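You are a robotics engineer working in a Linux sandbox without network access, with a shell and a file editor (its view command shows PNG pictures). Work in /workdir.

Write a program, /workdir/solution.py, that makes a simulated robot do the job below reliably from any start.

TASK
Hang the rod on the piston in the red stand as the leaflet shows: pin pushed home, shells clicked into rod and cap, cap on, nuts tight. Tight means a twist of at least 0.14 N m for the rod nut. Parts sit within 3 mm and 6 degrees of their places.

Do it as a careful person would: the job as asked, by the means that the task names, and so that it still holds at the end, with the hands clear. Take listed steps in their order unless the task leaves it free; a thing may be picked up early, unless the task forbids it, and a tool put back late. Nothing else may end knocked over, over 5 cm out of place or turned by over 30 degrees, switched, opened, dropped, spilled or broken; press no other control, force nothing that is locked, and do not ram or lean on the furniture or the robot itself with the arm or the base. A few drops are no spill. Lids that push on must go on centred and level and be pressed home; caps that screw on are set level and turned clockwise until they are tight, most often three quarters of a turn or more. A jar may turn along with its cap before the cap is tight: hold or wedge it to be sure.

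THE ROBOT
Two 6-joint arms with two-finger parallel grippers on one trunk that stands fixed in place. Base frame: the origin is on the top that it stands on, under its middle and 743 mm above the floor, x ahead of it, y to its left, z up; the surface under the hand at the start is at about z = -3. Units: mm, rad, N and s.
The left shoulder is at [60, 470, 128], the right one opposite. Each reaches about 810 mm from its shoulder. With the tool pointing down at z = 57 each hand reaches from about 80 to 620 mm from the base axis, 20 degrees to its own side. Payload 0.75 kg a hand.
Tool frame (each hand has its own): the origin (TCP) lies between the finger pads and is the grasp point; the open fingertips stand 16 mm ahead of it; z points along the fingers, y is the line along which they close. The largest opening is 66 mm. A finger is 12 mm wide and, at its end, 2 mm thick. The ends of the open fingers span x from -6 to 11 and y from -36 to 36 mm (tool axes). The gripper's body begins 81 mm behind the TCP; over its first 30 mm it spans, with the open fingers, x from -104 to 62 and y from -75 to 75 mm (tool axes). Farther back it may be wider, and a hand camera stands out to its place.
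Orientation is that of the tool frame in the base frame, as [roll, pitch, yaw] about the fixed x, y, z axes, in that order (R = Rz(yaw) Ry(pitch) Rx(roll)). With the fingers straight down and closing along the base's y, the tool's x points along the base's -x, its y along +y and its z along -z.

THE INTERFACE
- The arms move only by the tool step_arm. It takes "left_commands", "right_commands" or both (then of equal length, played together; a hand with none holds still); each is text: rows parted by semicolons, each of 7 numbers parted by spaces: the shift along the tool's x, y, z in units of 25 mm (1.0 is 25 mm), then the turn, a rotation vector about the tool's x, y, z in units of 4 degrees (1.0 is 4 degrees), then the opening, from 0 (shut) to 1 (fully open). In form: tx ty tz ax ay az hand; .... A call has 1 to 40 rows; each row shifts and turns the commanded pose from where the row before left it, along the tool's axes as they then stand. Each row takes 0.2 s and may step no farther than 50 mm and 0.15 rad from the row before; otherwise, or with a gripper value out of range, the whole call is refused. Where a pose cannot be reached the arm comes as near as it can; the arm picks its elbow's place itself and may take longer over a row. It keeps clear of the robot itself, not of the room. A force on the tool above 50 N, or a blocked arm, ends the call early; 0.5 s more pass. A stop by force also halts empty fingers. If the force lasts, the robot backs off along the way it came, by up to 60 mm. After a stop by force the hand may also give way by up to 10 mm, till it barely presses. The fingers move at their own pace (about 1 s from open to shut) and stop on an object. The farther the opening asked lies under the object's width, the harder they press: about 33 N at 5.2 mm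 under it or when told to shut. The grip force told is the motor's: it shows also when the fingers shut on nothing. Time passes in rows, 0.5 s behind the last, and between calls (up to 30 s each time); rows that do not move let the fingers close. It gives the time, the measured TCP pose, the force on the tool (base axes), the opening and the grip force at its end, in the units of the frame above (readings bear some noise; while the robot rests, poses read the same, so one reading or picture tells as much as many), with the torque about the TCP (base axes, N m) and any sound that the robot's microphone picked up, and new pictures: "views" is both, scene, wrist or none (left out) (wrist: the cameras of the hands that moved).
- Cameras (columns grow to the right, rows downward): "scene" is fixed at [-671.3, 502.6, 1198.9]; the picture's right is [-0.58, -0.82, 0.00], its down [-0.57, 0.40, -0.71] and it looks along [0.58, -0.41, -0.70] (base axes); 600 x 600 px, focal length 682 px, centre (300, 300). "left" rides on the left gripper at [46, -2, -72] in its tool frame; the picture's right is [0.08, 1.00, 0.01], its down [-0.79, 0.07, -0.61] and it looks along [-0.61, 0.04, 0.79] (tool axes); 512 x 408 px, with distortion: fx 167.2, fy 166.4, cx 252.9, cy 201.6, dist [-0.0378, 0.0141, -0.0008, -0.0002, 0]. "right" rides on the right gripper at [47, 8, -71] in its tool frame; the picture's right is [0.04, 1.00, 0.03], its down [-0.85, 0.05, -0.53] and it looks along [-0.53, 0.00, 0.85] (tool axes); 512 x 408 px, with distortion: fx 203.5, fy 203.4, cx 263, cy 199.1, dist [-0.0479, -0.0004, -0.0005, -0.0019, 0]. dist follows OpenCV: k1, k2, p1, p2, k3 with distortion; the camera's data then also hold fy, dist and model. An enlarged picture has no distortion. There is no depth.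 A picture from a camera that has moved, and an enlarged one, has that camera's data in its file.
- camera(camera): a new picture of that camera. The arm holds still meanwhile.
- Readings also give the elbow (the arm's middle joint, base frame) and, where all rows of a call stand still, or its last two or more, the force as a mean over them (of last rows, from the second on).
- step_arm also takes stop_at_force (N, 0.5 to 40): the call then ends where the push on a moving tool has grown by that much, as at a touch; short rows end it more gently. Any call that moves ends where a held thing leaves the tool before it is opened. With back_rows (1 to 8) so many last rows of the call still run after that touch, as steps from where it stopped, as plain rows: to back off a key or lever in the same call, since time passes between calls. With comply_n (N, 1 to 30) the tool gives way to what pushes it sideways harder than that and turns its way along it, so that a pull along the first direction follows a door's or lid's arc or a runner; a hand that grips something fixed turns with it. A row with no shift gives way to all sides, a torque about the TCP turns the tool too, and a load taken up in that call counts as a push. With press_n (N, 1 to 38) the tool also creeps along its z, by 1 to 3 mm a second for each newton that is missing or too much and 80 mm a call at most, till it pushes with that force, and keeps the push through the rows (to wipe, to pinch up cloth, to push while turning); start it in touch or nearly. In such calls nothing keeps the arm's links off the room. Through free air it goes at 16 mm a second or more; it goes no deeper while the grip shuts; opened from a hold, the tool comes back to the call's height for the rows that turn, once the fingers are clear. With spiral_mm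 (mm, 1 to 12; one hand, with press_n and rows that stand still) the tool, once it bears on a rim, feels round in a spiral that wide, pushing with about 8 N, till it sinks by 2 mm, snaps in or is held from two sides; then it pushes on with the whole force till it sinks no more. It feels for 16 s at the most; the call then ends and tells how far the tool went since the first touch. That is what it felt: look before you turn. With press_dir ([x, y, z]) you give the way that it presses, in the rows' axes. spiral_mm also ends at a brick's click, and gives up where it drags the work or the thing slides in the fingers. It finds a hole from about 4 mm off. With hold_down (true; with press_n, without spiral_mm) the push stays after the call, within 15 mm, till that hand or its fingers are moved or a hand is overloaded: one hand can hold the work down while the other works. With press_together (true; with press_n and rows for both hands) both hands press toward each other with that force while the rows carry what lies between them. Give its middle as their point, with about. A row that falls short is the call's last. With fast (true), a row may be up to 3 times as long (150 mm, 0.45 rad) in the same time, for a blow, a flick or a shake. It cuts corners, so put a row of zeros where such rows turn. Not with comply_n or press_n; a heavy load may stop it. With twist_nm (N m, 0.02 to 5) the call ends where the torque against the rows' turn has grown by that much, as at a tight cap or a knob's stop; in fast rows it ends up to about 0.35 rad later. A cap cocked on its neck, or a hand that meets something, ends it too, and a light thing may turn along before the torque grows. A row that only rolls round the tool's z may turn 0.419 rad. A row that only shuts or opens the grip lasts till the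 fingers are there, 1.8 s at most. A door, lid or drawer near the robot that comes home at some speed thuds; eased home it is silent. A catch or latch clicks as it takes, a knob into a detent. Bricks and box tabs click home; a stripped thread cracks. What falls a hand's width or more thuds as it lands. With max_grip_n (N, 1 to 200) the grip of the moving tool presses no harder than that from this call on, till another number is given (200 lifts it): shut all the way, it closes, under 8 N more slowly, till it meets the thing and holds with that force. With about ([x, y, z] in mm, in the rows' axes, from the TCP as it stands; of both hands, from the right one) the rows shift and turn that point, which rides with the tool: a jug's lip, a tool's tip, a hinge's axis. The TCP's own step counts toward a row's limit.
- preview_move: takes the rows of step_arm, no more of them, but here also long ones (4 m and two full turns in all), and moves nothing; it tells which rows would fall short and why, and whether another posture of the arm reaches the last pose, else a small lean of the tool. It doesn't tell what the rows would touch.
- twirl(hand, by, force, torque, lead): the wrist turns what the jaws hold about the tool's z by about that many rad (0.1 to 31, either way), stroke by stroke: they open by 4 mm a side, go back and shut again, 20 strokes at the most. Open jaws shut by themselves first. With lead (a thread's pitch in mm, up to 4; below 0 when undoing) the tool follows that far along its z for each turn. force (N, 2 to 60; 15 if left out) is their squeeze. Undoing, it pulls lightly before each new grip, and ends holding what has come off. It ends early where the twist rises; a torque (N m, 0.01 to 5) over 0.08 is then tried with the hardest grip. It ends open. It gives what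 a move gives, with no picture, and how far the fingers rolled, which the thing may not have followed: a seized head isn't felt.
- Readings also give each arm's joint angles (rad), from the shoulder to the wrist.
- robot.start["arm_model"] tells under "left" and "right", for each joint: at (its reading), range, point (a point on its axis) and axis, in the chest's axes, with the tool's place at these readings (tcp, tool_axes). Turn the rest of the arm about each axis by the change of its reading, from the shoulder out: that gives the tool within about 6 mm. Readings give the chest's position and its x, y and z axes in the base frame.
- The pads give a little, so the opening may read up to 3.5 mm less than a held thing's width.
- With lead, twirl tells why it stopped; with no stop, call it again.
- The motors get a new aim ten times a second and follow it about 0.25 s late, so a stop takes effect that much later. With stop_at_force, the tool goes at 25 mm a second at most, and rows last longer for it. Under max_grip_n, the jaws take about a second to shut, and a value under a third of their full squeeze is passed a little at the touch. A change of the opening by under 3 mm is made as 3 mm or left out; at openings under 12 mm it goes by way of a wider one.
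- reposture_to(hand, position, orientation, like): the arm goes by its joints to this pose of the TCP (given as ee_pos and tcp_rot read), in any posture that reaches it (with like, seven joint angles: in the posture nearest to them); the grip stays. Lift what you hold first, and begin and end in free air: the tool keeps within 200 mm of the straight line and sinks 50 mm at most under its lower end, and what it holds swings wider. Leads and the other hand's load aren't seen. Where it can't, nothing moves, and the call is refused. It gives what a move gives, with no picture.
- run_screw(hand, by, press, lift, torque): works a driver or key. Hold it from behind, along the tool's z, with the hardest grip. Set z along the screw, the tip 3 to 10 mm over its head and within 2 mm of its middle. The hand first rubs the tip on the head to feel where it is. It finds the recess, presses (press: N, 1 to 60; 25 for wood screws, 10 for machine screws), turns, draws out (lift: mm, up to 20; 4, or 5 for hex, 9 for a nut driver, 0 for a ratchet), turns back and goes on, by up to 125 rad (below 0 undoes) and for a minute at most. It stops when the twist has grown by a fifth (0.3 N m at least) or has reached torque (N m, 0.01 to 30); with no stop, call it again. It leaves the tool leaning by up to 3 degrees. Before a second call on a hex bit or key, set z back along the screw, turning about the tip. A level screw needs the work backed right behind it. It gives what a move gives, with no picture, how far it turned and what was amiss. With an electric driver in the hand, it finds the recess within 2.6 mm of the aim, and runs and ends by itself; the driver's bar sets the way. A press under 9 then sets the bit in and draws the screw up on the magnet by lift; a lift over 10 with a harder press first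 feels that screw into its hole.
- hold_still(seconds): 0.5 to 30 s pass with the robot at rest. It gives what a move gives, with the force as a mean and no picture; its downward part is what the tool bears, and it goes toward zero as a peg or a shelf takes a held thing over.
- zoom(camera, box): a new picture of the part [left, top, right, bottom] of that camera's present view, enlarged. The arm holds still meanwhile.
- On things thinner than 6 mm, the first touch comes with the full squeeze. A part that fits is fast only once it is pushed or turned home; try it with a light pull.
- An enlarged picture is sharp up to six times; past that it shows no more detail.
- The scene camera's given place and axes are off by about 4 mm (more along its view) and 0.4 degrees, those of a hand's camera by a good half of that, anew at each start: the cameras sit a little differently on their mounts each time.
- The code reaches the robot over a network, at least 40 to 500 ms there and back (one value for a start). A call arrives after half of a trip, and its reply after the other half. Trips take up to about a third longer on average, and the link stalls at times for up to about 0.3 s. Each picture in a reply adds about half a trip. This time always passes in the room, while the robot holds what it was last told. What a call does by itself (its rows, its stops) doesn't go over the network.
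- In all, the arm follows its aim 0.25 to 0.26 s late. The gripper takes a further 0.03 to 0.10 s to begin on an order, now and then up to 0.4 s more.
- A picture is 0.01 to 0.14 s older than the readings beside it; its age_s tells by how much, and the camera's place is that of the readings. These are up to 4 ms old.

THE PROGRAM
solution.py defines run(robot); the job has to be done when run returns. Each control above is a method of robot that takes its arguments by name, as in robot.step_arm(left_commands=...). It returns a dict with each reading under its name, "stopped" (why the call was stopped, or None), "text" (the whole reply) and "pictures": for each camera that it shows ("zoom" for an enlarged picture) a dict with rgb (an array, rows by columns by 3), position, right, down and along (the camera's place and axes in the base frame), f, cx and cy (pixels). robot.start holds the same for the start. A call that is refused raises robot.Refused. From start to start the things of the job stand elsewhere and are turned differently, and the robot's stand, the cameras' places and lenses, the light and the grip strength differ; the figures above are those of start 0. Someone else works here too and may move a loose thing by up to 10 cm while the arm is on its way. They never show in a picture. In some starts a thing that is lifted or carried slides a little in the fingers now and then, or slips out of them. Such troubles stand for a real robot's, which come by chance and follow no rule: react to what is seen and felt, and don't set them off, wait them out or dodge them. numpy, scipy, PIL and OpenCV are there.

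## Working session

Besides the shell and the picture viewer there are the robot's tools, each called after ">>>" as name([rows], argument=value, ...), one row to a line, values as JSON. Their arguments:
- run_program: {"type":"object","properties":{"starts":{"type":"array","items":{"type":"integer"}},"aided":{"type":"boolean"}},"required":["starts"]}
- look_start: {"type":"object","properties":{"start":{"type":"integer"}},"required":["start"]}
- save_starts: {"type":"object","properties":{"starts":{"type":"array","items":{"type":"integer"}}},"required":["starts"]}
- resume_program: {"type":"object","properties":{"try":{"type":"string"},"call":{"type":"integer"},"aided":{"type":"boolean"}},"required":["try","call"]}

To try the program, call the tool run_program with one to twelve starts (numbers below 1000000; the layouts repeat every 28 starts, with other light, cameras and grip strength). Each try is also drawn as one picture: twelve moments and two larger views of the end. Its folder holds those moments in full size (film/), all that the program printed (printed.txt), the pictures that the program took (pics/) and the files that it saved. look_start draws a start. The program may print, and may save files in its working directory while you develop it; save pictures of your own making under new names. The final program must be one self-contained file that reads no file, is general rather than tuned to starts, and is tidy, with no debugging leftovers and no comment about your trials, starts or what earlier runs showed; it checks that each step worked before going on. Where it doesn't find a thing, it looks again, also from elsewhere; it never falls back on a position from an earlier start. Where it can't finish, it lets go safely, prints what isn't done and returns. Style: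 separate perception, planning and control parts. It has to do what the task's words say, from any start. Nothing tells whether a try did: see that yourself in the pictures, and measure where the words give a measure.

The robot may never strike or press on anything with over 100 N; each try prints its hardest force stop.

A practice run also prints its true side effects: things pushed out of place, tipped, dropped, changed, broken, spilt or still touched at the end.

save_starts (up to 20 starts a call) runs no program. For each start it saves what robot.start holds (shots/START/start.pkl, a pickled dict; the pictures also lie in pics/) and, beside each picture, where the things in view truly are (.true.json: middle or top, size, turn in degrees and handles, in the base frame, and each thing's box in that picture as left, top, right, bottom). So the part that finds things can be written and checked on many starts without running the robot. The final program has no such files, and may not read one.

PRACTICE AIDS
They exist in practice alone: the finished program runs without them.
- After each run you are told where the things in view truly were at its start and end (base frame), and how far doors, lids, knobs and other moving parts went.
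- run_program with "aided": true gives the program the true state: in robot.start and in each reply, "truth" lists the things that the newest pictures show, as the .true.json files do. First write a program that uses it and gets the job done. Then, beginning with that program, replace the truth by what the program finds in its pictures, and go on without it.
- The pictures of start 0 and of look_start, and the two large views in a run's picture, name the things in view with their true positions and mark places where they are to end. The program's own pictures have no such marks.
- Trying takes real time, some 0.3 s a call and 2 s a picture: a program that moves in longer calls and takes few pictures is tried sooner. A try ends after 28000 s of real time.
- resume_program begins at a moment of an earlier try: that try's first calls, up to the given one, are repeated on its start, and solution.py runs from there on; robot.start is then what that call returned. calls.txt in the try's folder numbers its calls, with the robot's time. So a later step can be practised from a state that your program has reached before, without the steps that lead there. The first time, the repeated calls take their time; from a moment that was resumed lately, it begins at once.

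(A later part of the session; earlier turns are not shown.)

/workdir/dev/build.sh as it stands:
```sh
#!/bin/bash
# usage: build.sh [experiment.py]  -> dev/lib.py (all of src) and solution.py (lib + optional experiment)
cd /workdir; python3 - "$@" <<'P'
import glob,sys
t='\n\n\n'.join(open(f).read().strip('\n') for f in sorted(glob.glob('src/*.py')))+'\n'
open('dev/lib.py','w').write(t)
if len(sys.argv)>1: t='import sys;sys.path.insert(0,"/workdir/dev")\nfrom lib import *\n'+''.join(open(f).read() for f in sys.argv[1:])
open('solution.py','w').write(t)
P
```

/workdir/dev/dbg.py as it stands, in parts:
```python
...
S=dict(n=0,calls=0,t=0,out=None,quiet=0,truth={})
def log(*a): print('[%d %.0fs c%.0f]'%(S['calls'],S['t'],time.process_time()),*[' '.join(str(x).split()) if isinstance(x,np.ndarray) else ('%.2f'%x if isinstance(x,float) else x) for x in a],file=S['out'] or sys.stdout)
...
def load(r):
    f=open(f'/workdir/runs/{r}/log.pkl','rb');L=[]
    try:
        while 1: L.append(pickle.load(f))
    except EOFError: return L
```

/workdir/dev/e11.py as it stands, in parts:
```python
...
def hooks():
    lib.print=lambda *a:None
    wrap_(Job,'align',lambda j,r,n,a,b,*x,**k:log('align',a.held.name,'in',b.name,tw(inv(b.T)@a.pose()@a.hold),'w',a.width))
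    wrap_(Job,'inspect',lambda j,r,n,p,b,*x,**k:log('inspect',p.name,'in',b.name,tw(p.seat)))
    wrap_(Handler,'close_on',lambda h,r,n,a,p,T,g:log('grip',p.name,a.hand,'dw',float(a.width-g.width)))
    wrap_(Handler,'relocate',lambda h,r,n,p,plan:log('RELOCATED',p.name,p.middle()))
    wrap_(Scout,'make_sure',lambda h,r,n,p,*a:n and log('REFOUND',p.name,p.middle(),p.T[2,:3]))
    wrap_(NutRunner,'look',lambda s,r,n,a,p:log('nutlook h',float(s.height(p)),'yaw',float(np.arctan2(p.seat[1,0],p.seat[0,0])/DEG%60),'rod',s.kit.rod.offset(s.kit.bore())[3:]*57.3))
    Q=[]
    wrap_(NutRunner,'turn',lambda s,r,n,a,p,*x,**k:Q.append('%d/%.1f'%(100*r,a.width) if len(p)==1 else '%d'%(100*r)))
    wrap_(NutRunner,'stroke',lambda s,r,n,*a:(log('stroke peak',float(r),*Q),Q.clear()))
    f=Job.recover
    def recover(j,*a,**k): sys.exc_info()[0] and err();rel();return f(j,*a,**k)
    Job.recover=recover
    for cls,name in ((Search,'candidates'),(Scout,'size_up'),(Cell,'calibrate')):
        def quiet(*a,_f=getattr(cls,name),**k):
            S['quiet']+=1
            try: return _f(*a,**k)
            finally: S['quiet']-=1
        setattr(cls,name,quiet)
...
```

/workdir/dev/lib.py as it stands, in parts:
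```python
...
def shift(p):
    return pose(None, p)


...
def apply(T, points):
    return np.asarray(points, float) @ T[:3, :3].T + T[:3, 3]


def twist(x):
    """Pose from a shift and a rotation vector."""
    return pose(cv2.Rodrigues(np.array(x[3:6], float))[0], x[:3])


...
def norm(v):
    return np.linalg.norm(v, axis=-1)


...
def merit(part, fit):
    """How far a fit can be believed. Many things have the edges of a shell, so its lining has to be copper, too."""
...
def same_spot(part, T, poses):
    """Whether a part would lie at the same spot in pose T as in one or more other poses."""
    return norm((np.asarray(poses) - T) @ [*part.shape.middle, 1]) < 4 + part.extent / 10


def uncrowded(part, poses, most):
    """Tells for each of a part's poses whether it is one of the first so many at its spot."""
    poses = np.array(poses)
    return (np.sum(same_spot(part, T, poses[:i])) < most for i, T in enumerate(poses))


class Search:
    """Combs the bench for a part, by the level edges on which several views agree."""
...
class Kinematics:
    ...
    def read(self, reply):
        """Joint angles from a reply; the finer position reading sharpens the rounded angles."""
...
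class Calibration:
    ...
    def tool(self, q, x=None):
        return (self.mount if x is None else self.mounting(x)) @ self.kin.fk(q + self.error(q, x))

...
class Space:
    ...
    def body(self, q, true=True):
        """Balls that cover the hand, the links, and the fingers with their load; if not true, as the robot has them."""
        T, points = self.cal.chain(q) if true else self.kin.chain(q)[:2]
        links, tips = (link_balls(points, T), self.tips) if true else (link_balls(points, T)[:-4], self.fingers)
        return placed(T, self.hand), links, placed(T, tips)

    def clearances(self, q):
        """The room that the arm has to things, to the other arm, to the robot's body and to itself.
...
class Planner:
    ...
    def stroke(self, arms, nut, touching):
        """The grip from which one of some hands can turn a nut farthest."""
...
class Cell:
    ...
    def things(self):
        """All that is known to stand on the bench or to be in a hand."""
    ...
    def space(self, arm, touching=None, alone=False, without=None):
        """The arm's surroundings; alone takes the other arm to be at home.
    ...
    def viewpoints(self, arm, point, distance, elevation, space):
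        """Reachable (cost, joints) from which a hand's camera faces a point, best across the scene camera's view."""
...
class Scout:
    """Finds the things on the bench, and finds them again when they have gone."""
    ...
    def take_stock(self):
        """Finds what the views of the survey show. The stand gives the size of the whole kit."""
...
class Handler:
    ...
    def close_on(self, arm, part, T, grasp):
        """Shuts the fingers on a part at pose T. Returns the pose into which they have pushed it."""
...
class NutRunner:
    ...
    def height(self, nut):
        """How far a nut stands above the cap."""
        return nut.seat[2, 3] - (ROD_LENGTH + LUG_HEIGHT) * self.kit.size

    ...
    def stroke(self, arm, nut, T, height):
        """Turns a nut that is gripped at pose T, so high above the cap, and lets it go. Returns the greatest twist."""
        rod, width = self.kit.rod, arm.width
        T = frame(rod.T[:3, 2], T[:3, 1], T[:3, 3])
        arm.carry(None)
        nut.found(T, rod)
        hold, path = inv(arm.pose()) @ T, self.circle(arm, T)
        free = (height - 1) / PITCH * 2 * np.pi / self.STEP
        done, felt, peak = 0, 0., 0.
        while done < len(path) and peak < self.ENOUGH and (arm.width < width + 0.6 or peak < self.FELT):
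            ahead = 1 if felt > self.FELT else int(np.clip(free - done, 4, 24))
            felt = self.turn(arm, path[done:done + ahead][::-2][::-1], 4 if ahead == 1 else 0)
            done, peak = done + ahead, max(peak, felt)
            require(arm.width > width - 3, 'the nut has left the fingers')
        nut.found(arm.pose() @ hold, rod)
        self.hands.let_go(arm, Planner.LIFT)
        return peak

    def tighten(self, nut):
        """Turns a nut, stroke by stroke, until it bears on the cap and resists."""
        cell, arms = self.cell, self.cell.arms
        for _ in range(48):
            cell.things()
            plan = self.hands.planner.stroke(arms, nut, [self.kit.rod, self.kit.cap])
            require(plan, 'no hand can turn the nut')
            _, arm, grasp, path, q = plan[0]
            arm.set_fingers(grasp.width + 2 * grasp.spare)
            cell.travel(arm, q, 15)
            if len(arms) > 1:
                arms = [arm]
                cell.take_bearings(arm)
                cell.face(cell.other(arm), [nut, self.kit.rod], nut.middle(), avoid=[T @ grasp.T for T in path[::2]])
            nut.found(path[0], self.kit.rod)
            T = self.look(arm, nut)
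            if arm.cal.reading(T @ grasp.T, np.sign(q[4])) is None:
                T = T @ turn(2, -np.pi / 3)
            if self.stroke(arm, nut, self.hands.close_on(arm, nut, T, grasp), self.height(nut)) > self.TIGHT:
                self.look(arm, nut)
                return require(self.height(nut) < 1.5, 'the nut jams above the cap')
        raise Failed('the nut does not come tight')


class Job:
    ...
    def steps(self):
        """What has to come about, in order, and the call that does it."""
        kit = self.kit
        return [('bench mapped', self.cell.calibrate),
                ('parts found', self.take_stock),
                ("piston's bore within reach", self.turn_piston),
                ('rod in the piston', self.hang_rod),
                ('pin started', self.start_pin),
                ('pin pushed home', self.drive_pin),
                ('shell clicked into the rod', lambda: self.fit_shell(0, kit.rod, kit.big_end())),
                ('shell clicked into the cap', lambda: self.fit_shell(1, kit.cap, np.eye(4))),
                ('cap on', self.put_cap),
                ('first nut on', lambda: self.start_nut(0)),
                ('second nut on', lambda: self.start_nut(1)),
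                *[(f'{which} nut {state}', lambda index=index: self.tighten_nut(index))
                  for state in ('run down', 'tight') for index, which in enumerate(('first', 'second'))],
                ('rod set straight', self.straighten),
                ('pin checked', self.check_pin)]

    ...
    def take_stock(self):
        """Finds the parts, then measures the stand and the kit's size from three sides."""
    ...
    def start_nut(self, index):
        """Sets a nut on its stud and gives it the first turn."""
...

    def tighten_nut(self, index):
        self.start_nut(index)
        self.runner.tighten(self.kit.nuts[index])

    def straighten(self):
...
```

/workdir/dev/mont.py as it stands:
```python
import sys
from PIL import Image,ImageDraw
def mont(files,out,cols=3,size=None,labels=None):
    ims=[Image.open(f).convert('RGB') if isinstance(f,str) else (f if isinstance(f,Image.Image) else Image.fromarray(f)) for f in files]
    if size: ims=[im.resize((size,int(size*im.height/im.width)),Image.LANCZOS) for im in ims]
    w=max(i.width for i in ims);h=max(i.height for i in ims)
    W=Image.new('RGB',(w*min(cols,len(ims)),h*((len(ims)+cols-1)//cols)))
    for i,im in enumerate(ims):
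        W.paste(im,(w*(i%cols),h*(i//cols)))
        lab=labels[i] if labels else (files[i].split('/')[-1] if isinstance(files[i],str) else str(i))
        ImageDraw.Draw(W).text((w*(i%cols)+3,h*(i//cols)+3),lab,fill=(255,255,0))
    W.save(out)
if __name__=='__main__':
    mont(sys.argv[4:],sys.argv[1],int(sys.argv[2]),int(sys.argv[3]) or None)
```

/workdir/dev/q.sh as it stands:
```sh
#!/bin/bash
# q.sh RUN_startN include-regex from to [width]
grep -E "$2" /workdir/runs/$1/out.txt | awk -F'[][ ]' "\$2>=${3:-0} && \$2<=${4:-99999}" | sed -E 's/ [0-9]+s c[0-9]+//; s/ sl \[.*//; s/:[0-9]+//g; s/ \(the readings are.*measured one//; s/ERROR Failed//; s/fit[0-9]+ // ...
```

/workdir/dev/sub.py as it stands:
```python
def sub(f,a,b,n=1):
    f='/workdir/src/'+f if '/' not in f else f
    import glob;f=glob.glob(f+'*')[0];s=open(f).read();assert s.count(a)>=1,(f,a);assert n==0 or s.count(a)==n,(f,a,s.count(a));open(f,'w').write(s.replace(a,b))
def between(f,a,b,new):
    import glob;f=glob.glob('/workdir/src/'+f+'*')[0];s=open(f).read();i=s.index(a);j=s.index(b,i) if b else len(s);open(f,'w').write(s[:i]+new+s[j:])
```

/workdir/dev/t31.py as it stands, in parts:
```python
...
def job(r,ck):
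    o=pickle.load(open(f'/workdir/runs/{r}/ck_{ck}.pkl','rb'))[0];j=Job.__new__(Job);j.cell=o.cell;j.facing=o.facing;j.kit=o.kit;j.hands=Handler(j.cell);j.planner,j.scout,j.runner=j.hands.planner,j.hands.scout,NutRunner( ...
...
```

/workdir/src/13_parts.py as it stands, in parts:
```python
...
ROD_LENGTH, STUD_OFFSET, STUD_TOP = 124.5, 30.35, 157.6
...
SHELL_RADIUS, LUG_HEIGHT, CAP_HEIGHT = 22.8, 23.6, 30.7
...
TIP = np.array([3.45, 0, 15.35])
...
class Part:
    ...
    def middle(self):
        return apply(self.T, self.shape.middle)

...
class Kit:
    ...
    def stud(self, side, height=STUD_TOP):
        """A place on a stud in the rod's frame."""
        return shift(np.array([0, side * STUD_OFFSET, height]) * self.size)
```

```bash
cd /workdir/dev; for d in ../runs/058* ../runs/048* ../runs/047* ../runs/044*; do grep -E "DONE (first|second) nut (tight|run)|stroke peak" $d/out.txt | awk -v r=$(basename $d | cut -c10-) '/stroke/{s=$0; sub(/.*peak /,"",s); n++} /DONE.*tight/{ if (split(s,a," ")>3 || n>1) print r, n, s} /DONE/{n=0}'; done; cat > /tmp/a.py <<'E'
from t31 import *
r='058_start249';j=job(r,12);L={c:x for n,c,k,x in load(r) if n=='step_arm'}
nut=j.kit.nuts[0];j.cell.things();print(j.kit.size)
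for c in list(range(1244,1258))+list(range(1278,1294))+list(range(1480,1513)):
    if c not in L: continue
    x=L[c];a=min(j.cell.arms,key=lambda a:norm(np.array(x[a.hand+'_ee_pos'])-nut.middle()));q=a.kin.read(x);T=a.cal.tool(q);U=inv(j.kit.rod.T@j.kit.stud(-1,ROD_LENGTH+LUG_HEIGHT))@T
    print(c,a.hand[0],'tip',apply(U,TIP).round(1),'yaw %.0f'%(np.arctan2(U[1,1],U[0,1])/DEG),'lean %.0f'%(np.arccos(-U[2,2])/DEG),'w',x[a.hand+'_width'],'F',x[a.hand+'_wrist_force'],'M',x[a.hand+'_wrist_torque'],'q6 %.2f'%q[5])
E
PYTHONPATH=.:$PYTHONPATH python3 /tmp/a.py; grep -n "def cap_solids" -A10 ../src/13_parts.py;  grep -n "def nut_solids" -A4 ../src/13_parts.py
```

```text
249 1 0.29 3 9 11 9 10 12 8/11.9 9 10 9 11 12 9/11.9 13 15/11.9 13/11.9 13/11.9 13/11.9 3/11.9 8 17 14/11.9 18/11.9 14/11.9 22/11.9 23/11.9 28/11.9
101 1 0.38 6 21 10/10.5 38
95 1 0.45 23 19/12.0 20/12.0 25/12.0 44/12.1
0.9796386050515417
1244 r tip [ 4.7 -3.4  9.2] yaw -53 lean 2 w 20.8 F [0.0, 0.0, -3.0] M [0.03, -0.01, 0.01] q6 -2.33
1245 r tip [ 4.7 -3.1  7.1] yaw -53 lean 1 w 20.8 F [0.9, -2.2, 3.1] M [0.1, 0.04, 0.06] q6 -2.33
1246 r tip [ 4.9 -4.6  5.5] yaw -53 lean 2 w 20.8 F [2.0, 8.0, 2.2] M [-0.09, -0.02, -0.11] q6 -2.33
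1247 r tip [ 4.8 -4.8  5.3] yaw -53 lean 2 w 20.8 F [-0.7, -6.8, -1.2] M [0.01, -0.05, 0.06] q6 -2.33
1248 r tip [ 4.8 -3.5  5.5] yaw -53 lean 2 w 20.8 F [-1.6, -7.3, -0.7] M [0.09, -0.06, 0.03] q6 -2.33
1249 r tip [ 4.4 -3.5  4.8] yaw -53 lean 2 w 11.9 F [-1.3, -6.3, 0.4] M [0.04, -0.09, 0.02] q6 -2.33
1250 r tip [ 4.  -3.2  4.4] yaw -135 lean 2 w 11.9 F [-2.0, -6.4, 2.4] M [0.02, -0.11, 0.1] q6 -0.89
1251 r tip [ 4.1 -3.2  4.2] yaw 142 lean 1 w 11.9 F [2.9, 3.0, 3.7] M [0.13, 0.03, 0.09] q6 0.54
1252 r tip [ 4.  -3.8  3.8] yaw 60 lean 2 w 11.9 F [2.9, 7.0, 6.4] M [-0.23, -0.01, 0.22] q6 1.97
1253 r tip [ 3.9 -3.9  3.8] yaw 56 lean 1 w 11.9 F [-0.1, -4.7, 4.3] M [0.0, -0.07, 0.1] q6 2.04
1254 r tip [ 3.8 -4.2  4.1] yaw 9 lean 2 w 11.9 F [0.9, 3.7, 5.4] M [-0.11, -0.12, 0.23] q6 2.87
1255 r tip [ 3.9 -4.2  4.1] yaw 8 lean 2 w 11.9 F [-0.6, -5.6, -5.3] M [0.12, -0.15, 0.04] q6 2.87
1256 r tip [ 4.1 -4.8  4.1] yaw 8 lean 1 w 20.8 F [0.0, -1.3, -0.9] M [-0.02, 0.05, 0.04] q6 2.87
1257 r tip [ 3.8 -5.8 21.2] yaw 8 lean 1 w 20.8 F [-1.8, -8.3, -3.0] M [0.05, -0.01, 0.11] q6 2.87
1278 r tip [ 2.7 -3.6  5.4] yaw -112 lean 1 w 20.8 F [0.6, 3.3, 0.6] M [0.09, -0.01, -0.01] q6 -1.29
1279 r tip [ 2.7 -3.4  4.6] yaw -112 lean 2 w 20.8 F [1.3, 6.2, 4.3] M [-0.09, -0.01, 0.02] q6 -1.29
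1280 r tip [ 3.  -3.9  4.2] yaw -112 lean 2 w 11.9 F [1.5, 8.5, 4.8] M [-0.12, 0.08, 0.04] q6 -1.29
1281 r tip [ 1.8 -4.2  4.1] yaw 165 lean 2 w 11.9 F [-1.8, -7.1, 6.5] M [0.12, 0.1, 0.11] q6 0.15
1282 r tip [ 0.3 -3.1  4.2] yaw 83 lean 1 w 11.9 F [0.4, 5.3, 7.7] M [0.11, -0.07, 0.27] q6 1.57
1283 r tip [ 0.7 -2.5  4.2] yaw 79 lean 1 w 11.9 F [-1.6, -5.5, 9.9] M [0.01, 0.22, 0.13] q6 1.64
1284 r tip [ 0.8 -2.5  4.2] yaw 76 lean 1 w 11.9 F [-1.2, 2.0, 11.8] M [0.19, 0.06, 0.18] q6 1.69
1285 r tip [ 1.1 -3.1  3.9] yaw 72 lean 1 w 11.9 F [1.8, 8.1, 9.1] M [-0.13, 0.15, 0.12] q6 1.76
1286 r tip [ 1.1 -2.8  4. ] yaw 69 lean 1 w 11.9 F [-2.4, -6.6, 7.6] M [0.1, 0.18, 0.2] q6 1.82
1287 r tip [ 1.1 -2.8  4. ] yaw 66 lean 1 w 11.9 F [-1.7, -7.7, 8.8] M [0.06, 0.17, 0.26] q6 1.87
1288 r tip [ 1.2 -2.8  4. ] yaw 62 lean 1 w 11.9 F [-1.3, 2.5, 15.1] M [0.04, 0.07, 0.18] q6 1.93
1289 r tip [ 1.3 -2.8  4.1] yaw 58 lean 1 w 11.9 F [-0.4, -1.4, 12.0] M [0.14, 0.05, 0.15] q6 2.00
1290 r tip [ 1.3 -2.9  4. ] yaw 55 lean 1 w 11.9 F [0.5, 3.5, 4.3] M [0.13, -0.12, 0.11] q6 2.05
1291 r tip [ 2.3 -2.3  4.2] yaw 7 lean 2 w 11.9 F [2.5, 8.0, 8.5] M [-0.12, -0.17, 0.26] q6 2.89
1292 r tip [ 2.3 -2.2  4.2] yaw 7 lean 2 w 11.9 F [0.5, -0.3, 5.2] M [-0.15, -0.03, -0.01] q6 2.89
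1293 r tip [ 1.4 -1.9  4.2] yaw 7 lean 2 w 20.8 F [0.0, -0.6, 4.2] M [-0.09, -0.04, -0.01] q6 2.89
1480 r tip [ 0.8 -1.4  7. ] yaw -117 lean 1 w 20.5 F [2.0, 5.5, 3.4] M [-0.11, 0.07, 0.0] q6 -1.21
1481 r tip [ 0.9 -1.3  7.1] yaw -116 lean 1 w 20.5 F [-0.9, -10.3, 1.7] M [-0.05, 0.03, -0.07] q6 -1.21
1482 r tip [ 0.9 -1.   6.7] yaw -116 lean 1 w 20.2 F [-1.6, -11.0, 3.0] M [0.06, 0.03, -0.05] q6 -1.21
1483 r tip [ 0.8 -0.3  6. ] yaw -116 lean 0 w 11.9 F [-1.3, -9.2, 2.5] M [0.06, 0.08, -0.07] q6 -1.21
1484 r tip [ 0.8 -0.3  5.7] yaw -130 lean 0 w 11.9 F [-3.4, -11.5, 4.9] M [0.08, 0.09, 0.04] q6 -0.98
1485 r tip [ 0.6 -0.3  5.5] yaw -144 lean 0 w 11.9 F [-1.0, -2.2, 3.8] M [-0.18, 0.05, 0.08] q6 -0.74
1486 r tip [ 0.3 -0.1  5.2] yaw -157 lean 0 w 11.9 F [-0.7, -7.0, 4.2] M [-0.06, 0.07, 0.11] q6 -0.50
1487 r tip [1.  0.2 5.2] yaw -171 lean 0 w 11.9 F [-1.5, -9.6, 4.0] M [0.16, -0.05, 0.11] q6 -0.26
1488 r tip [1.2 0.1 5.3] yaw 175 lean 0 w 11.9 F [-2.1, -8.9, 4.8] M [-0.16, -0.07, 0.09] q6 -0.02
1489 r tip [1.5 0.3 5. ] yaw 162 lean 0 w 11.9 F [-2.4, -8.9, 4.1] M [-0.12, 0.1, 0.12] q6 0.21
1490 r tip [1.5 0.2 5. ] yaw 158 lean 0 w 11.9 F [1.6, 5.9, 7.4] M [-0.13, 0.13, 0.07] q6 0.27
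1491 r tip [ 0.9 -0.1  5. ] yaw 144 lean 0 w 11.9 F [1.9, 5.7, 4.2] M [0.12, -0.09, 0.11] q6 0.51
1492 r tip [ 0.6 -0.6  5. ] yaw 131 lean 0 w 11.9 F [2.2, 7.5, 7.3] M [-0.12, -0.04, 0.1] q6 0.75
1493 r tip [ 0.6 -0.7  4.9] yaw 117 lean 0 w 11.9 F [2.4, 5.1, 4.5] M [0.11, -0.15, 0.11] q6 0.99
1494 r tip [ 0.7 -0.9  4.8] yaw 103 lean 0 w 11.9 F [0.9, 2.4, 6.2] M [0.09, 0.18, 0.12] q6 1.23
1495 r tip [ 0.9 -1.   4.8] yaw 89 lean 0 w 11.9 F [1.5, 3.2, 6.3] M [0.19, 0.16, 0.14] q6 1.47
1496 r tip [ 1.4 -1.1  4.7] yaw 86 lean 0 w 11.9 F [2.8, 5.0, 5.5] M [-0.06, 0.12, 0.09] q6 1.53
1497 r tip [ 1.5 -1.3  4.7] yaw 72 lean 1 w 11.9 F [-0.2, -0.6, 2.8] M [0.08, -0.16, 0.14] q6 1.76
1498 r tip [ 1.4 -1.2  4.6] yaw 69 lean 1 w 11.9 F [1.8, 4.1, 6.4] M [0.07, -0.09, 0.16] q6 1.82
1499 r tip [ 1.5 -1.3  4.6] yaw 65 lean 1 w 11.9 F [1.8, -0.5, 2.7] M [0.15, -0.13, 0.15] q6 1.89
1500 r tip [ 1.4 -1.3  4.6] yaw 62 lean 1 w 11.9 F [1.9, 1.5, 5.4] M [0.12, -0.09, 0.15] q6 1.94
1501 r tip [ 1.3 -1.4  4.6] yaw 58 lean 1 w 11.9 F [1.5, 1.0, 5.2] M [0.07, -0.06, 0.14] q6 2.00
1502 r tip [ 1.4 -1.4  4.6] yaw 54 lean 0 w 11.9 F [3.3, 2.7, 7.4] M [-0.14, -0.04, 0.03] q6 2.07
1503 r tip [ 1.7 -1.3  4.9] yaw 41 lean 0 w 11.9 F [1.3, 3.1, 6.5] M [-0.16, -0.1, 0.08] q6 2.30
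1504 r tip [ 1.6 -1.3  4.9] yaw 28 lean 0 w 11.9 F [1.6, 3.1, 4.2] M [0.19, -0.06, 0.19] q6 2.54
1505 r tip [ 1.5 -1.2  4.9] yaw 24 lean 0 w 11.9 F [0.9, -2.0, 1.6] M [-0.05, -0.08, 0.14] q6 2.60
1506 r tip [ 1.6 -1.1  4.9] yaw 20 lean 0 w 11.9 F [-0.8, -9.5, 5.4] M [0.08, 0.06, 0.19] q6 2.67
1507 r tip [ 1.8 -1.   4.9] yaw 17 lean 0 w 11.9 F [-0.8, -9.7, 7.8] M [-0.13, 0.01, 0.14] q6 2.72
1508 r tip [ 1.9 -0.9  4.9] yaw 14 lean 0 w 11.9 F [-1.7, -12.7, 6.3] M [0.03, -0.03, 0.23] q6 2.78
1509 r tip [ 1.7 -1.3  4.9] yaw 10 lean 0 w 11.9 F [3.5, 2.9, 7.6] M [-0.21, -0.14, 0.22] q6 2.84
1510 r tip [ 1.8 -1.1  4.9] yaw 7 lean 0 w 11.9 F [-0.8, -11.4, 4.7] M [0.16, 0.02, 0.3] q6 2.90
1511 r tip [ 1.7 -1.2  4.9] yaw 7 lean 0 w 11.9 F [-1.9, -8.0, -2.8] M [0.19, -0.05, 0.04] q6 2.91
1512 r tip [1.6 0.6 5. ] yaw 7 lean 0 w 20.8 F [1.3, 1.0, 3.1] M [-0.11, -0.01, 0.02] q6 2.91
58:def cap_solids():
59-    """The cap, placed like a shell."""
60-    ring = mirrored([(11.1, -CAP_HEIGHT), (22.9, -20.5)] + arc(22.85, 0, -90))
61-    return [Prism(0, (-10.45, 10.45), ring)] + both_sides(lambda s: [
62-        Prism(2, (-LUG_HEIGHT, 0), mirrored([(10.35, 22.9 * s), (10.35, 35 * s), (6.9, 37.75 * s)]),
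63-              arc(4.2, centre=(0, STUD_OFFSET * s)))])
64-
65-
66-def nut_solids():
67-    """A nut, from the underside of its flange. The fingers find it narrowest along x."""
68-    return [Prism(2, (0, 1.5), arc(7.55), arc(4.1)), Prism(2, (1.5, NUT_HEIGHT), arc(6.9)[::4], arc(4.1))]
66:def nut_solids():
67-    """A nut, from the underside of its flange. The fingers find it narrowest along x."""
68-    return [Prism(2, (0, 1.5), arc(7.55), arc(4.1)), Prism(2, (1.5, NUT_HEIGHT), arc(6.9)[::4], arc(4.1))]
69-
70-
```

```bash
cd /workdir/dev; cat > /tmp/a.py <<'E'
from t31 import *
r='058_start249';j=job(r,12);L={c:x for n,c,k,x in load(r) if n=='step_arm'}
nut=j.kit.nuts[0];j.cell.things();a=j.cell.arms[1];print(a.kin.high,a.kin.low)
for c in (1250,1251,1252,1254,1281,1282,1287,1291,1495,1500,1503,1504,1506,1508,1510):
    j.cell.link.readings={**j.cell.link.readings,**L[c]};s=j.cell.space(a,[j.kit.rod,j.kit.cap]);h,l,t=s.body(a.q)
    print(c,a.q,s.clearances(a.q).round(1),L[c]['right_wrist_torque'][2],'left F',L[c]['left_wrist_force'],L[c]['left_ee_pos'])
E
PYTHONPATH=.:$PYTHONPATH python3 /tmp/a.py; cd ..; dev/q.sh 058_start249 "look" 1470 1520 130; n=$(grep -E "^\[1516.*look nut" runs/058_start249/out.txt | tail -1 | sed -E 's/.*fit([0-9]+).*/\1/'); m=$(grep -E "^\[1475.*look nut" runs/058_start249/out.txt | tail -1 | sed -E 's/.*fit([0-9]+).*/\1/'); python3 dev/mont.py view/m.png 1 1300 runs/058_start249/fit$m.jpg runs/058_start249/fit$n.jpg
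```

```text
[3.05 1.22 3.11 3.05 2.2  3.05] [-3.05 -1.82  0.35 -3.05 -1.83 -3.05]
1250 [ 1.36  0.29  1.3  -0.07  1.52 -0.89] [ 79.5  82.6  14.6 330.8  49.7] 0.1 left F [-1.8, -5.0, -2.0] [88.8, 45.7, 218.3]
1251 [ 1.35  0.3   1.29 -0.07  1.53  0.54] [ 79.2  82.4  31.3 377.5  48.7] 0.09 left F [-1.3, -4.1, -1.7] [88.8, 45.7, 218.3]
1252 [ 1.34  0.28  1.32 -0.07  1.51  1.97] [ 78.9  82.   36.  402.7  50.9] 0.22 left F [-1.6, -4.5, -1.8] [88.8, 45.7, 218.3]
1254 [ 1.34  0.27  1.33 -0.06  1.51  2.87] [ 79.2  82.3  52.8 349.1  31.4] 0.23 left F [-1.7, -4.3, -1.9] [88.8, 45.7, 218.3]
1281 [ 1.36  0.29  1.3  -0.08  1.51  0.15] [ 79.3  82.3  56.6 335.2  50.3] 0.11 left F [0.4, -0.9, 3.3] [180.7, 57.6, 173.5]
1282 [ 1.35  0.29  1.3  -0.07  1.52  1.57] [ 79.2  82.4  62.1 355.7  49.6] 0.27 left F [0.1, -1.2, 2.8] [180.7, 57.6, 173.5]
1287 [ 1.35  0.29  1.31 -0.07  1.52  1.87] [ 79.   82.3  61.6 381.3  49.3] 0.26 left F [-0.2, -1.0, 2.4] [180.7, 57.6, 173.4]
1291 [ 1.35  0.27  1.33 -0.06  1.51  2.89] [ 79.3  82.4  67.1 342.6  31. ] 0.26 left F [0.6, -0.7, 2.9] [180.7, 57.6, 173.4]
1495 [ 1.35  0.32  1.25 -0.07  1.57  1.47] [ 79.3  83.   63.6 355.2  44. ] 0.14 left F [-1.6, 5.3, -0.5] [156.4, 55.4, 173.0]
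1500 [ 1.35  0.31  1.26 -0.07  1.57  1.94] [ 79.6  82.8  65.8 393.   44.1] 0.15 left F [-1.6, 3.7, -0.4] [156.4, 55.3, 173.0]
1503 [ 1.35  0.31  1.27 -0.07  1.56  2.3 ] [ 79.9  83.1  65.3 396.8  36.5] 0.08 left F [-2.1, 3.1, -1.2] [156.4, 55.3, 173.0]
1504 [ 1.35  0.31  1.27 -0.07  1.56  2.54] [ 79.9  83.   67.  365.7  31.1] 0.19 left F [-2.1, 4.2, -1.1] [156.4, 55.3, 173.0]
1506 [ 1.35  0.3   1.28 -0.07  1.56  2.67] [ 79.4  83.1  68.7 353.2  29.4] 0.19 left F [-1.7, 4.7, -0.7] [156.4, 55.3, 173.0]
1508 [ 1.35  0.3   1.28 -0.07  1.56  2.78] [ 79.   83.   70.4 345.4  27.2] 0.23 left F [-0.6, 4.6, -1.2] [156.4, 55.3, 173.0]
1510 [ 1.35  0.3   1.28 -0.07  1.56  2.9 ] [ 79.   83.1  70.7 340.1  24.1] 0.3 left F [-1.5, 4.3, -1.8] [156.4, 55.3, 173.0]
[1475] look rod sc 0.51 [ 0.38 -0.11 0.05 0.12 -0.06 0.18]
[1475] look nut sc 0.39 [ 0.11 0.03 -0.03 -0.16 0.25 0.82]
[1475] look nut sc 0.40 [ 0.08 0.02 -0.01 -0.41 0.73 1.13]
[1475] look nut sc 0.40 [-0.01 -0.01 -0.01 -0.1 0.09 -0.27]
[1475] look nut sc 0.40 [ 0.06 -0.02 -0.03 -0.68 1.06 1.12]
[1475] look nut sc 0.40 [-0.01 0.01 0.01 -0.05 0.03 -0.39]
[1475] nutlook h 0.86 yaw 3.47 rod [-0.5 0.22 -6.51]
[1516] look rod sc 0.53 [ 0.61 -0.39 0.15 -0.13 0.06 -0.16]
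[1516] look nut sc 0.37 [ 0.2 2.89 1.41 -0.6 0.17 2.56]
[1516] look nut sc 0.38 [ 0.16 3. 1.62 -1.73 0.58 2.65]
[1516] look nut sc 0.39 [-0. 0.04 0.06 -0.3 0.11 0.01]
[1516] look nut sc 0.39 [ 0.16 2.96 1.68 -2.69 0.71 2.87]
[1516] look nut sc 0.38 [-0.01 0.01 0.01 -0.11 0.1 -0.08]
[1516] nutlook h 0.93 yaw 9.23 rod [-0.63 0.28 -6.67]
```

View /workdir/view/m.png

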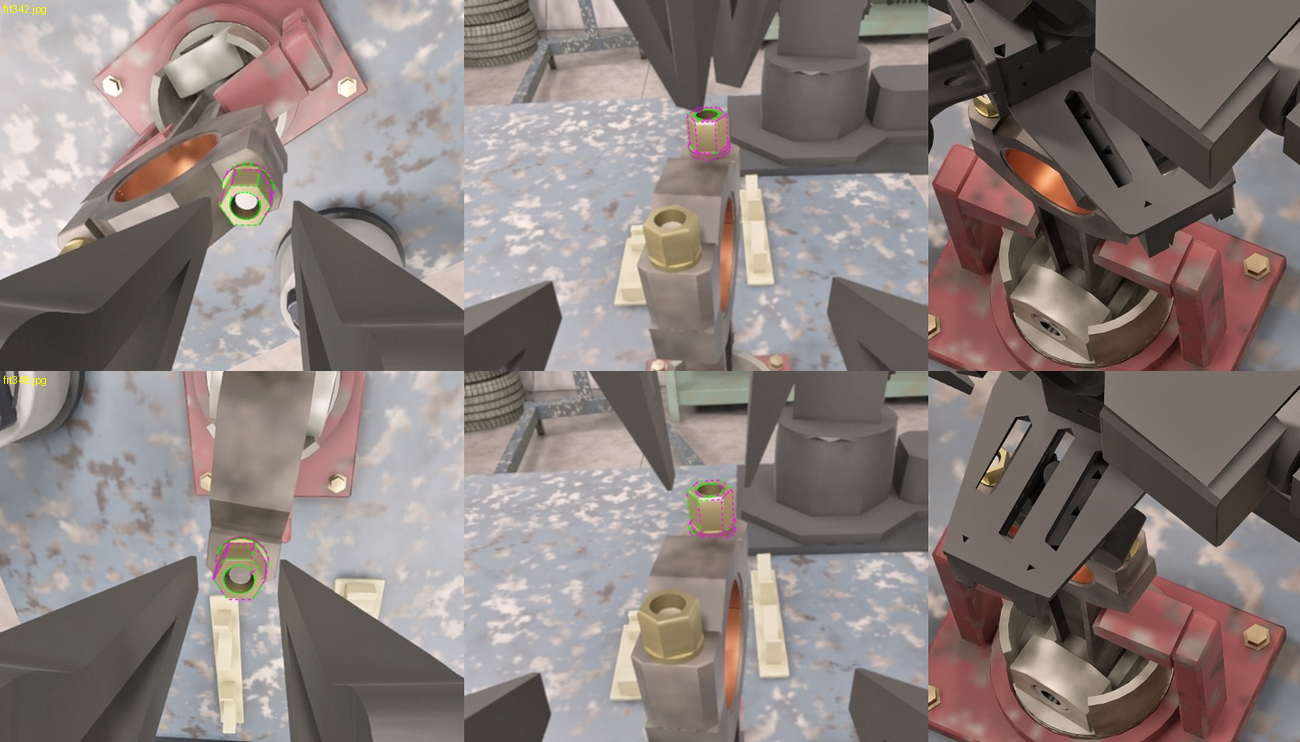

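```bash
cd /workdir/dev; cat > /tmp/p.py <<'E'
from sub import *
sub('35','''        """Turns a nut that is gripped at pose T, so high above the cap, and lets it go. Returns the greatest twist."""
''','''        """Turns a nut that is gripped at pose T, so high above the cap, and lets it go.

        Returns the greatest twist and the angle through which it was turned.
        """
''')
sub('35','''        return peak

    def tighten(self, nut):
        """Turns a nut, stroke by stroke, until it bears on the cap and resists."""
''','''        return peak, min(done, len(path)) * self.STEP

    def tighten(self, nut, play):
        """Turns a nut, stroke by stroke, until it bears on the cap and resists within so many rad of a new grip."""
''')
sub('35','''            if self.stroke(arm, nut, self.hands.close_on(arm, nut, T, grasp), self.height(nut)) > self.TIGHT:
''','''            peak, angle = self.stroke(arm, nut, self.hands.close_on(arm, nut, T, grasp), self.height(nut))
            if peak > self.TIGHT and angle < play:
''')
sub('36','''                *[(f'{which} nut {state}', lambda index=index: self.tighten_nut(index))
                  for state in ('run down', 'tight') for index, which in enumerate(('first', 'second'))],
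''','''                ('first nut run down', lambda: self.tighten_nut(0, np.inf)),
                ('second nut run down', lambda: self.tighten_nut(1, np.inf)),
                ('first nut tight', lambda: self.tighten_nut(0, 0.6)),
                ('second nut tight', lambda: self.tighten_nut(1, 0.6)),
''')
sub('36','''    def tighten_nut(self, index):
        self.start_nut(index)
        self.runner.tighten(self.kit.nuts[index])
''','''    def tighten_nut(self, index, play):
        self.start_nut(index)
        self.runner.tighten(self.kit.nuts[index], play)
''')
sub('/workdir/dev/e11.py',"log('stroke peak',float(r),*Q)","log('stroke peak',float(r[0]),'angle',float(r[1]),*Q)")
E
PYTHONPATH=.:$PYTHONPATH python3 /tmp/p.py; cd ..; dev/build.sh dev/e11.py; grep -n "play\|UNKNOWN\|same_spot" src/*.py | cut -c1-140; cd dev; cat > /tmp/a.py <<'E'
from t31 import *
j=job('058_start253',8);c=j.cell
for p in ((70,-220,-5),(70,0,-5),(529,126,0),(570,380,0),(-4,-275,0)):
    print(p,[len(list(c.viewpoints(a,np.array(p,float),150,.6,c.space(a,alone=True)))) for a in c.arms],[len(list(c.viewpoints(a,np.array(p,float),230,1.1,c.space(a,alone=True)))) for a in c.arms])
n=j.kit.nuts[0];print(list(uncrowded(n,[n.T,n.T,shift([20,0,0])@n.T],1)),list(uncrowded(n,[],1)),same_spot(n,n.T,n.T))
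E
PYTHONPATH=.:$PYTHONPATH python3 /tmp/a.py
```

```text
src/14_search.py:1:def same_spot(part, T, poses):
src/14_search.py:9:    return (np.sum(same_spot(part, T, poses[:i])) < most for i, T in enumerate(poses))
src/32_cell.py:10:    UNKNOWN = np.array([block(shift(middle), (-1000, -1000, 0), (1000, 1000, 280))
src/32_cell.py:222:            if q is not None and space.clearance(q) > 22 and block_distances(self.UNKNOWN, np.vstack(space.body(q))).min(
src/33_scout.py:118:                    fit = self.confirm(part, [U for U in poses if same_spot(part, T, U)], search.best_views(part, T, 3))
src/35_nuts.py:65:    def tighten(self, nut, play):
src/35_nuts.py:84:            if peak > self.TIGHT and angle < play:
src/36_job.py:392:    def tighten_nut(self, index, play):
src/36_job.py:394:        self.runner.tighten(self.kit.nuts[index], play)
(70, -220, -5) [0, 0] [4, 3]
(70, 0, -5) [3, 0] [10, 0]
(529, 126, 0) [12, 12] [62, 30]
(570, 380, 0) [33, 0] [88, 0]
(-4, -275, 0) [0, 0] [0, 3]
[np.True_, np.False_, np.True_] [] True
```

```bash
cd /workdir/dev; sed -i "s/058_start253/058_start247/" /tmp/a.py; PYTHONPATH=.:$PYTHONPATH python3 /tmp/a.py; cat > t40.py <<'E'
"""take_stock offline over one ck_0 per layout"""
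from t31 import *
import glob,os
seen=set()
for d in sorted(glob.glob('/workdir/runs/0[45]*/ck_0.pkl'),reverse=True):
    r=d.split('/')[-2];n=int(r.split('start')[1])%28
    if n in seen: continue
    seen.add(n);j=job(r,0);S['cell']=j.cell
    for v in j.cell.bench.views: v.blockers=[(LINK if len(s.edges) and abs(s.high[2]-330)<1 else s,T) for s,T in v.blockers]
    f=Search.candidates;o=[]
    def c(s,part,rests,bodies,*a,**k):
        out=f(s,part,rests,bodies,*a,**k);o.append('%s %.2f'%(part.name[:3],merit(part,out[0])));return out
    Search.candidates=c
    j.cell.kit=j.kit=k=Kit();Scout(j.cell).take_stock()
    Search.candidates=f;print(n,r,*o[2:],[None if p.T is None else (inv(k.stand.T)@p.T)[:2,3].round().__abs__().tolist() for p in (k.cradle,k.tray)],flush=True)
E
(PYTHONPATH=.:$PYTHONPATH nohup nice -n 19 python3 t40.py > /tmp/t40.txt 2>&1 &)
```

```text
(70, -220, -5) [9, 5] [31, 42]
(70, 0, -5) [4, 0] [56, 30]
(529, 126, 0) [0, 4] [8, 38]
(570, 380, 0) [0, 0] [0, 0]
(-4, -275, 0) [11, 18] [18, 53]
[np.True_, np.False_, np.True_] [] True
```

>>> run_program(starts=[236,253,261,249,263,264,265,266,267,268,269,271], aided=true)

```text
start 236: the simulator could not run this start; take another

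start 253: the simulator could not run this start; take another

start 261: the simulator could not run this start; take another

start 249: the simulator could not run this start; take another

start 263: the simulator could not run this start; take another

start 264: the simulator could not run this start; take another

start 265: the simulator could not run this start; take another

start 266: the simulator could not run this start; take another

start 267: the simulator could not run this start; take another

start 268: the simulator could not run this start; take another

start 269: the simulator could not run this start; take another

start 271: the simulator could not run this start; take another
```

```bash
cd /workdir; ls runs | tail -4; df -h /workdir /tmp | cat; free -m; du -sh runs; ps aux --sort=-%mem | head -5 | cut -c1-160; cat /tmp/t40.txt; python3 -c "import ast;ast.parse(open('solution.py').read());print('ok')"; wc solution.py
```

```text
059_start267
059_start268
059_start269
059_start271
Filesystem      Size  Used Avail Use% Mounted on
/dev/vda        252G   43G   39G  53% /
/dev/vda        252G   43G   39G  53% /
               total        used        free      shared  buff/cache   available
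Mem:            3984         667        3275          13         272        3316
Swap:              0           0           0
41G	runs
USER       PID %CPU %MEM    VSZ   RSS TTY      STAT START   TIME COMMAND
root         1  0.6  0.3  67620 15456 ?        S<Ll Jan04   9:56 /process_api --firecracker-init --addr 0.0.0.0:2024 --max-ws-buffer-size 32768 --block-local-co
agent    10686  0.0  0.1   7112  4228 ?        R    11:39   0:00 ps aux --sort=-%mem
9 058_start261 rod 0.44 cra 0.45 tra 0.36 pin 0.39 cap 0.51 she 0.54 she 0.47 nut 0.36 nut 0.29 [[39.0, 239.0], [70.0, 189.0]]
ok
  36   89 2204 solution.py
```

```bash
cd /workdir; for d in runs/059*; do echo "$d: $(ls $d | wc -l) files; $(tail -1 $d/out.txt 2>/dev/null | cut -c1-100); $(tail -2 $d/printed.txt 2>/dev/null | cut -c1-200)"; done; cat /tmp/t40.txt; uptime
```

```text
runs/059_start236: 7 files; [58 140s c66] CHECKPOINT 0 call 58; 
runs/059_start249: 7 files; [58 143s c35] CHECKPOINT 0 call 58; 
runs/059_start253: 7 files; [58 129s c35] CHECKPOINT 0 call 58; 
runs/059_start261: 7 files; [58 139s c65] CHECKPOINT 0 call 58; 
runs/059_start263: 5 files; ; 
runs/059_start264: 7 files; [58 169s c61] CHECKPOINT 0 call 58; 
runs/059_start265: 7 files; [58 145s c65] CHECKPOINT 0 call 58; 
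runs/059_start266: 7 files; [58 137s c32] CHECKPOINT 0 call 58; 
runs/059_start267: 7 files; [58 139s c33] CHECKPOINT 0 call 58; 
runs/059_start268: 7 files; [58 142s c34] CHECKPOINT 0 call 58; 
runs/059_start269: 5 files; ; 
runs/059_start271: 5 files; ; 
9 058_start261 rod 0.44 cra 0.45 tra 0.36 pin 0.39 cap 0.51 she 0.54 she 0.47 nut 0.36 nut 0.29 [[39.0, 239.0], [70.0, 189.0]]
 11:39:39 up 1 day,  2:26,  0 users,  load average: 8.87, 21.77, 15.53
```

```bash
cd /workdir; for i in $(seq 56); do pgrep -f t40.py >/dev/null || break; sleep 10; done; sort -n /tmp/t40.txt
```

```text
1 058_start253 rod 0.44 cra 0.49 tra 0.45 pin 0.41 cap 0.45 she 0.42 she 0.39 nut 0.47 nut 0.38 [[40.0, 240.0], [70.0, 189.0]]
3 052_start3 rod 0.45 cra 0.49 tra 0.45 pin 0.40 cap 0.49 she 0.44 she 0.36 nut 0.39 nut 0.37 [[40.0, 240.0], [70.0, 189.0]]
5 058_start257 rod 0.39 cra 0.49 tra 0.43 pin 0.50 cap 0.43 she 0.43 she 0.38 nut 0.37 nut 0.36 [[40.0, 240.0], [70.0, 190.0]]
7 058_start259 rod 0.38 cra 0.47 tra 0.43 pin 0.38 cap 0.41 she 0.39 she 0.09 nut 0.44 nut 0.29 [[40.0, 240.0], [70.0, 190.0]]
8 058_start232 rod 0.39 cra 0.46 tra 0.38 pin 0.41 cap 0.38 she 0.39 she 0.37 nut 0.45 nut 0.32 [[40.0, 239.0], [70.0, 189.0]]
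9 058_start261 rod 0.44 cra 0.45 tra 0.36 pin 0.39 cap 0.51 she 0.54 she 0.47 nut 0.36 nut 0.29 [[39.0, 239.0], [70.0, 189.0]]
12 058_start236 rod 0.44 cra 0.53 tra 0.49 pin 0.40 cap 0.58 she 0.47 she 0.43 nut 0.39 nut 0.37 [[40.0, 240.0], [70.0, 190.0]]
21 058_start245 rod 0.33 cra 0.42 tra 0.40 pin 0.42 cap 0.47 she 0.37 she 0.16 nut 0.30 nut 0.33 [[40.0, 240.0], [70.0, 189.0]]
22 048_start134 rod 0.41 cra 0.52 tra 0.45 pin 0.41 cap 0.55 she 0.42 she 0.40 nut 0.44 nut 0.43 [[40.0, 240.0], [70.0, 189.0]]
23 058_start247 rod 0.33 cra 0.46 tra 0.38 pin 0.32 cap 0.46 she 0.34 she 0.37 nut 0.38 nut 0.29 [[40.0, 239.0], [70.0, 189.0]]
24 052_start80 rod 0.45 cra 0.46 tra 0.42 pin 0.37 cap 0.47 she 0.38 she 0.42 nut 0.34 nut 0.36 [[40.0, 240.0], [70.0, 190.0]]
25 058_start249 rod 0.47 cra 0.48 tra 0.43 pin 0.35 cap 0.47 she 0.43 she 0.41 nut 0.38 nut 0.34 [[40.0, 239.0], [70.0, 189.0]]
26 058_start250 rod 0.48 cra 0.46 tra 0.44 pin 0.37 cap 0.53 she 0.43 she 0.43 nut 0.39 nut 0.42 [[40.0, 240.0], [70.0, 190.0]]
```

```bash
cd /workdir; for i in $(seq 57); do pgrep -f "python.* t40.py" >/dev/null || break; sleep 10; done; tail -n +14 /tmp/t40.txt; uptime; ps aux --sort=-%cpu | head -4 | cut -c1-150
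```

```text
20 048_start132 rod 0.36 cra 0.49 tra 0.45 pin 0.44 cap 0.54 she 0.39 she 0.46 nut 0.46 nut 0.41 [[40.0, 240.0], [70.0, 190.0]]
4 048_start116 rod 0.48 cra 0.50 tra 0.48 pin 0.41 cap 0.48 she 0.39 she 0.33 nut 0.40 nut 0.33 [[40.0, 239.0], [70.0, 189.0]]
2 048_start114 rod 0.44 cra 0.46 tra 0.45 pin 0.40 cap 0.48 she 0.38 she 0.39 nut 0.37 nut 0.29 [[40.0, 240.0], [70.0, 190.0]]
0 048_start112 rod 0.37 cra 0.39 tra 0.42 pin 0.45 cap 0.50 she 0.45 she 0.42 nut 0.37 nut 0.35 [[40.0, 240.0], [70.0, 189.0]]
17 047_start129 rod 0.41 cra 0.51 tra 0.48 pin 0.36 cap 0.50 she 0.46 she 0.44 nut 0.45 nut 0.43 [[40.0, 240.0], [70.0, 189.0]]
27 047_start111 rod 0.31 cra 0.50 tra 0.41 pin 0.32 cap 0.47 she 0.42 she 0.37 nut 0.39 nut 0.31 [[40.0, 240.0], [71.0, 190.0]]
19 047_start103 rod 0.44 cra 0.46 tra 0.36 pin 0.38 cap 0.49 she 0.41 she 0.37 nut 0.43 nut 0.29 [[40.0, 239.0], [70.0, 189.0]]
18 047_start102 rod 0.45 cra 0.52 tra 0.46 pin 0.48 cap 0.47 she 0.43 she 0.39 nut 0.41 nut 0.37 [[40.0, 240.0], [70.0, 189.0]]
15 044_start99 rod 0.43 cra 0.51 tra 0.46 pin 0.42 cap 0.51 she 0.49 she 0.35 nut 0.49 nut 0.33 [[40.0, 240.0], [70.0, 190.0]]
14 044_start98 rod 0.46 cra 0.50 tra 0.44 pin 0.46 cap 0.46 she 0.36 she 0.35 nut 0.41 nut 0.41 [[40.0, 239.0], [70.0, 189.0]]
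 12:02:08 up 1 day,  2:48,  0 users,  load average: 1.74, 1.98, 4.97
USER       PID %CPU %MEM    VSZ   RSS TTY      STAT START   TIME COMMAND
root         1  0.6  0.3  67492 15356 ?        S<Ll Jan04  10:00 /process_api --firecracker-init --addr 0.0.0.0:2024 --max-ws-buffer-size 32768 --bloc
```

```bash
kill 21418; sleep 2; pgrep -fa t40.py; free -m | head -2
```

```text
               total        used        free      shared  buff/cache   available
Mem:            3984         479        3338          13         462        3505
```

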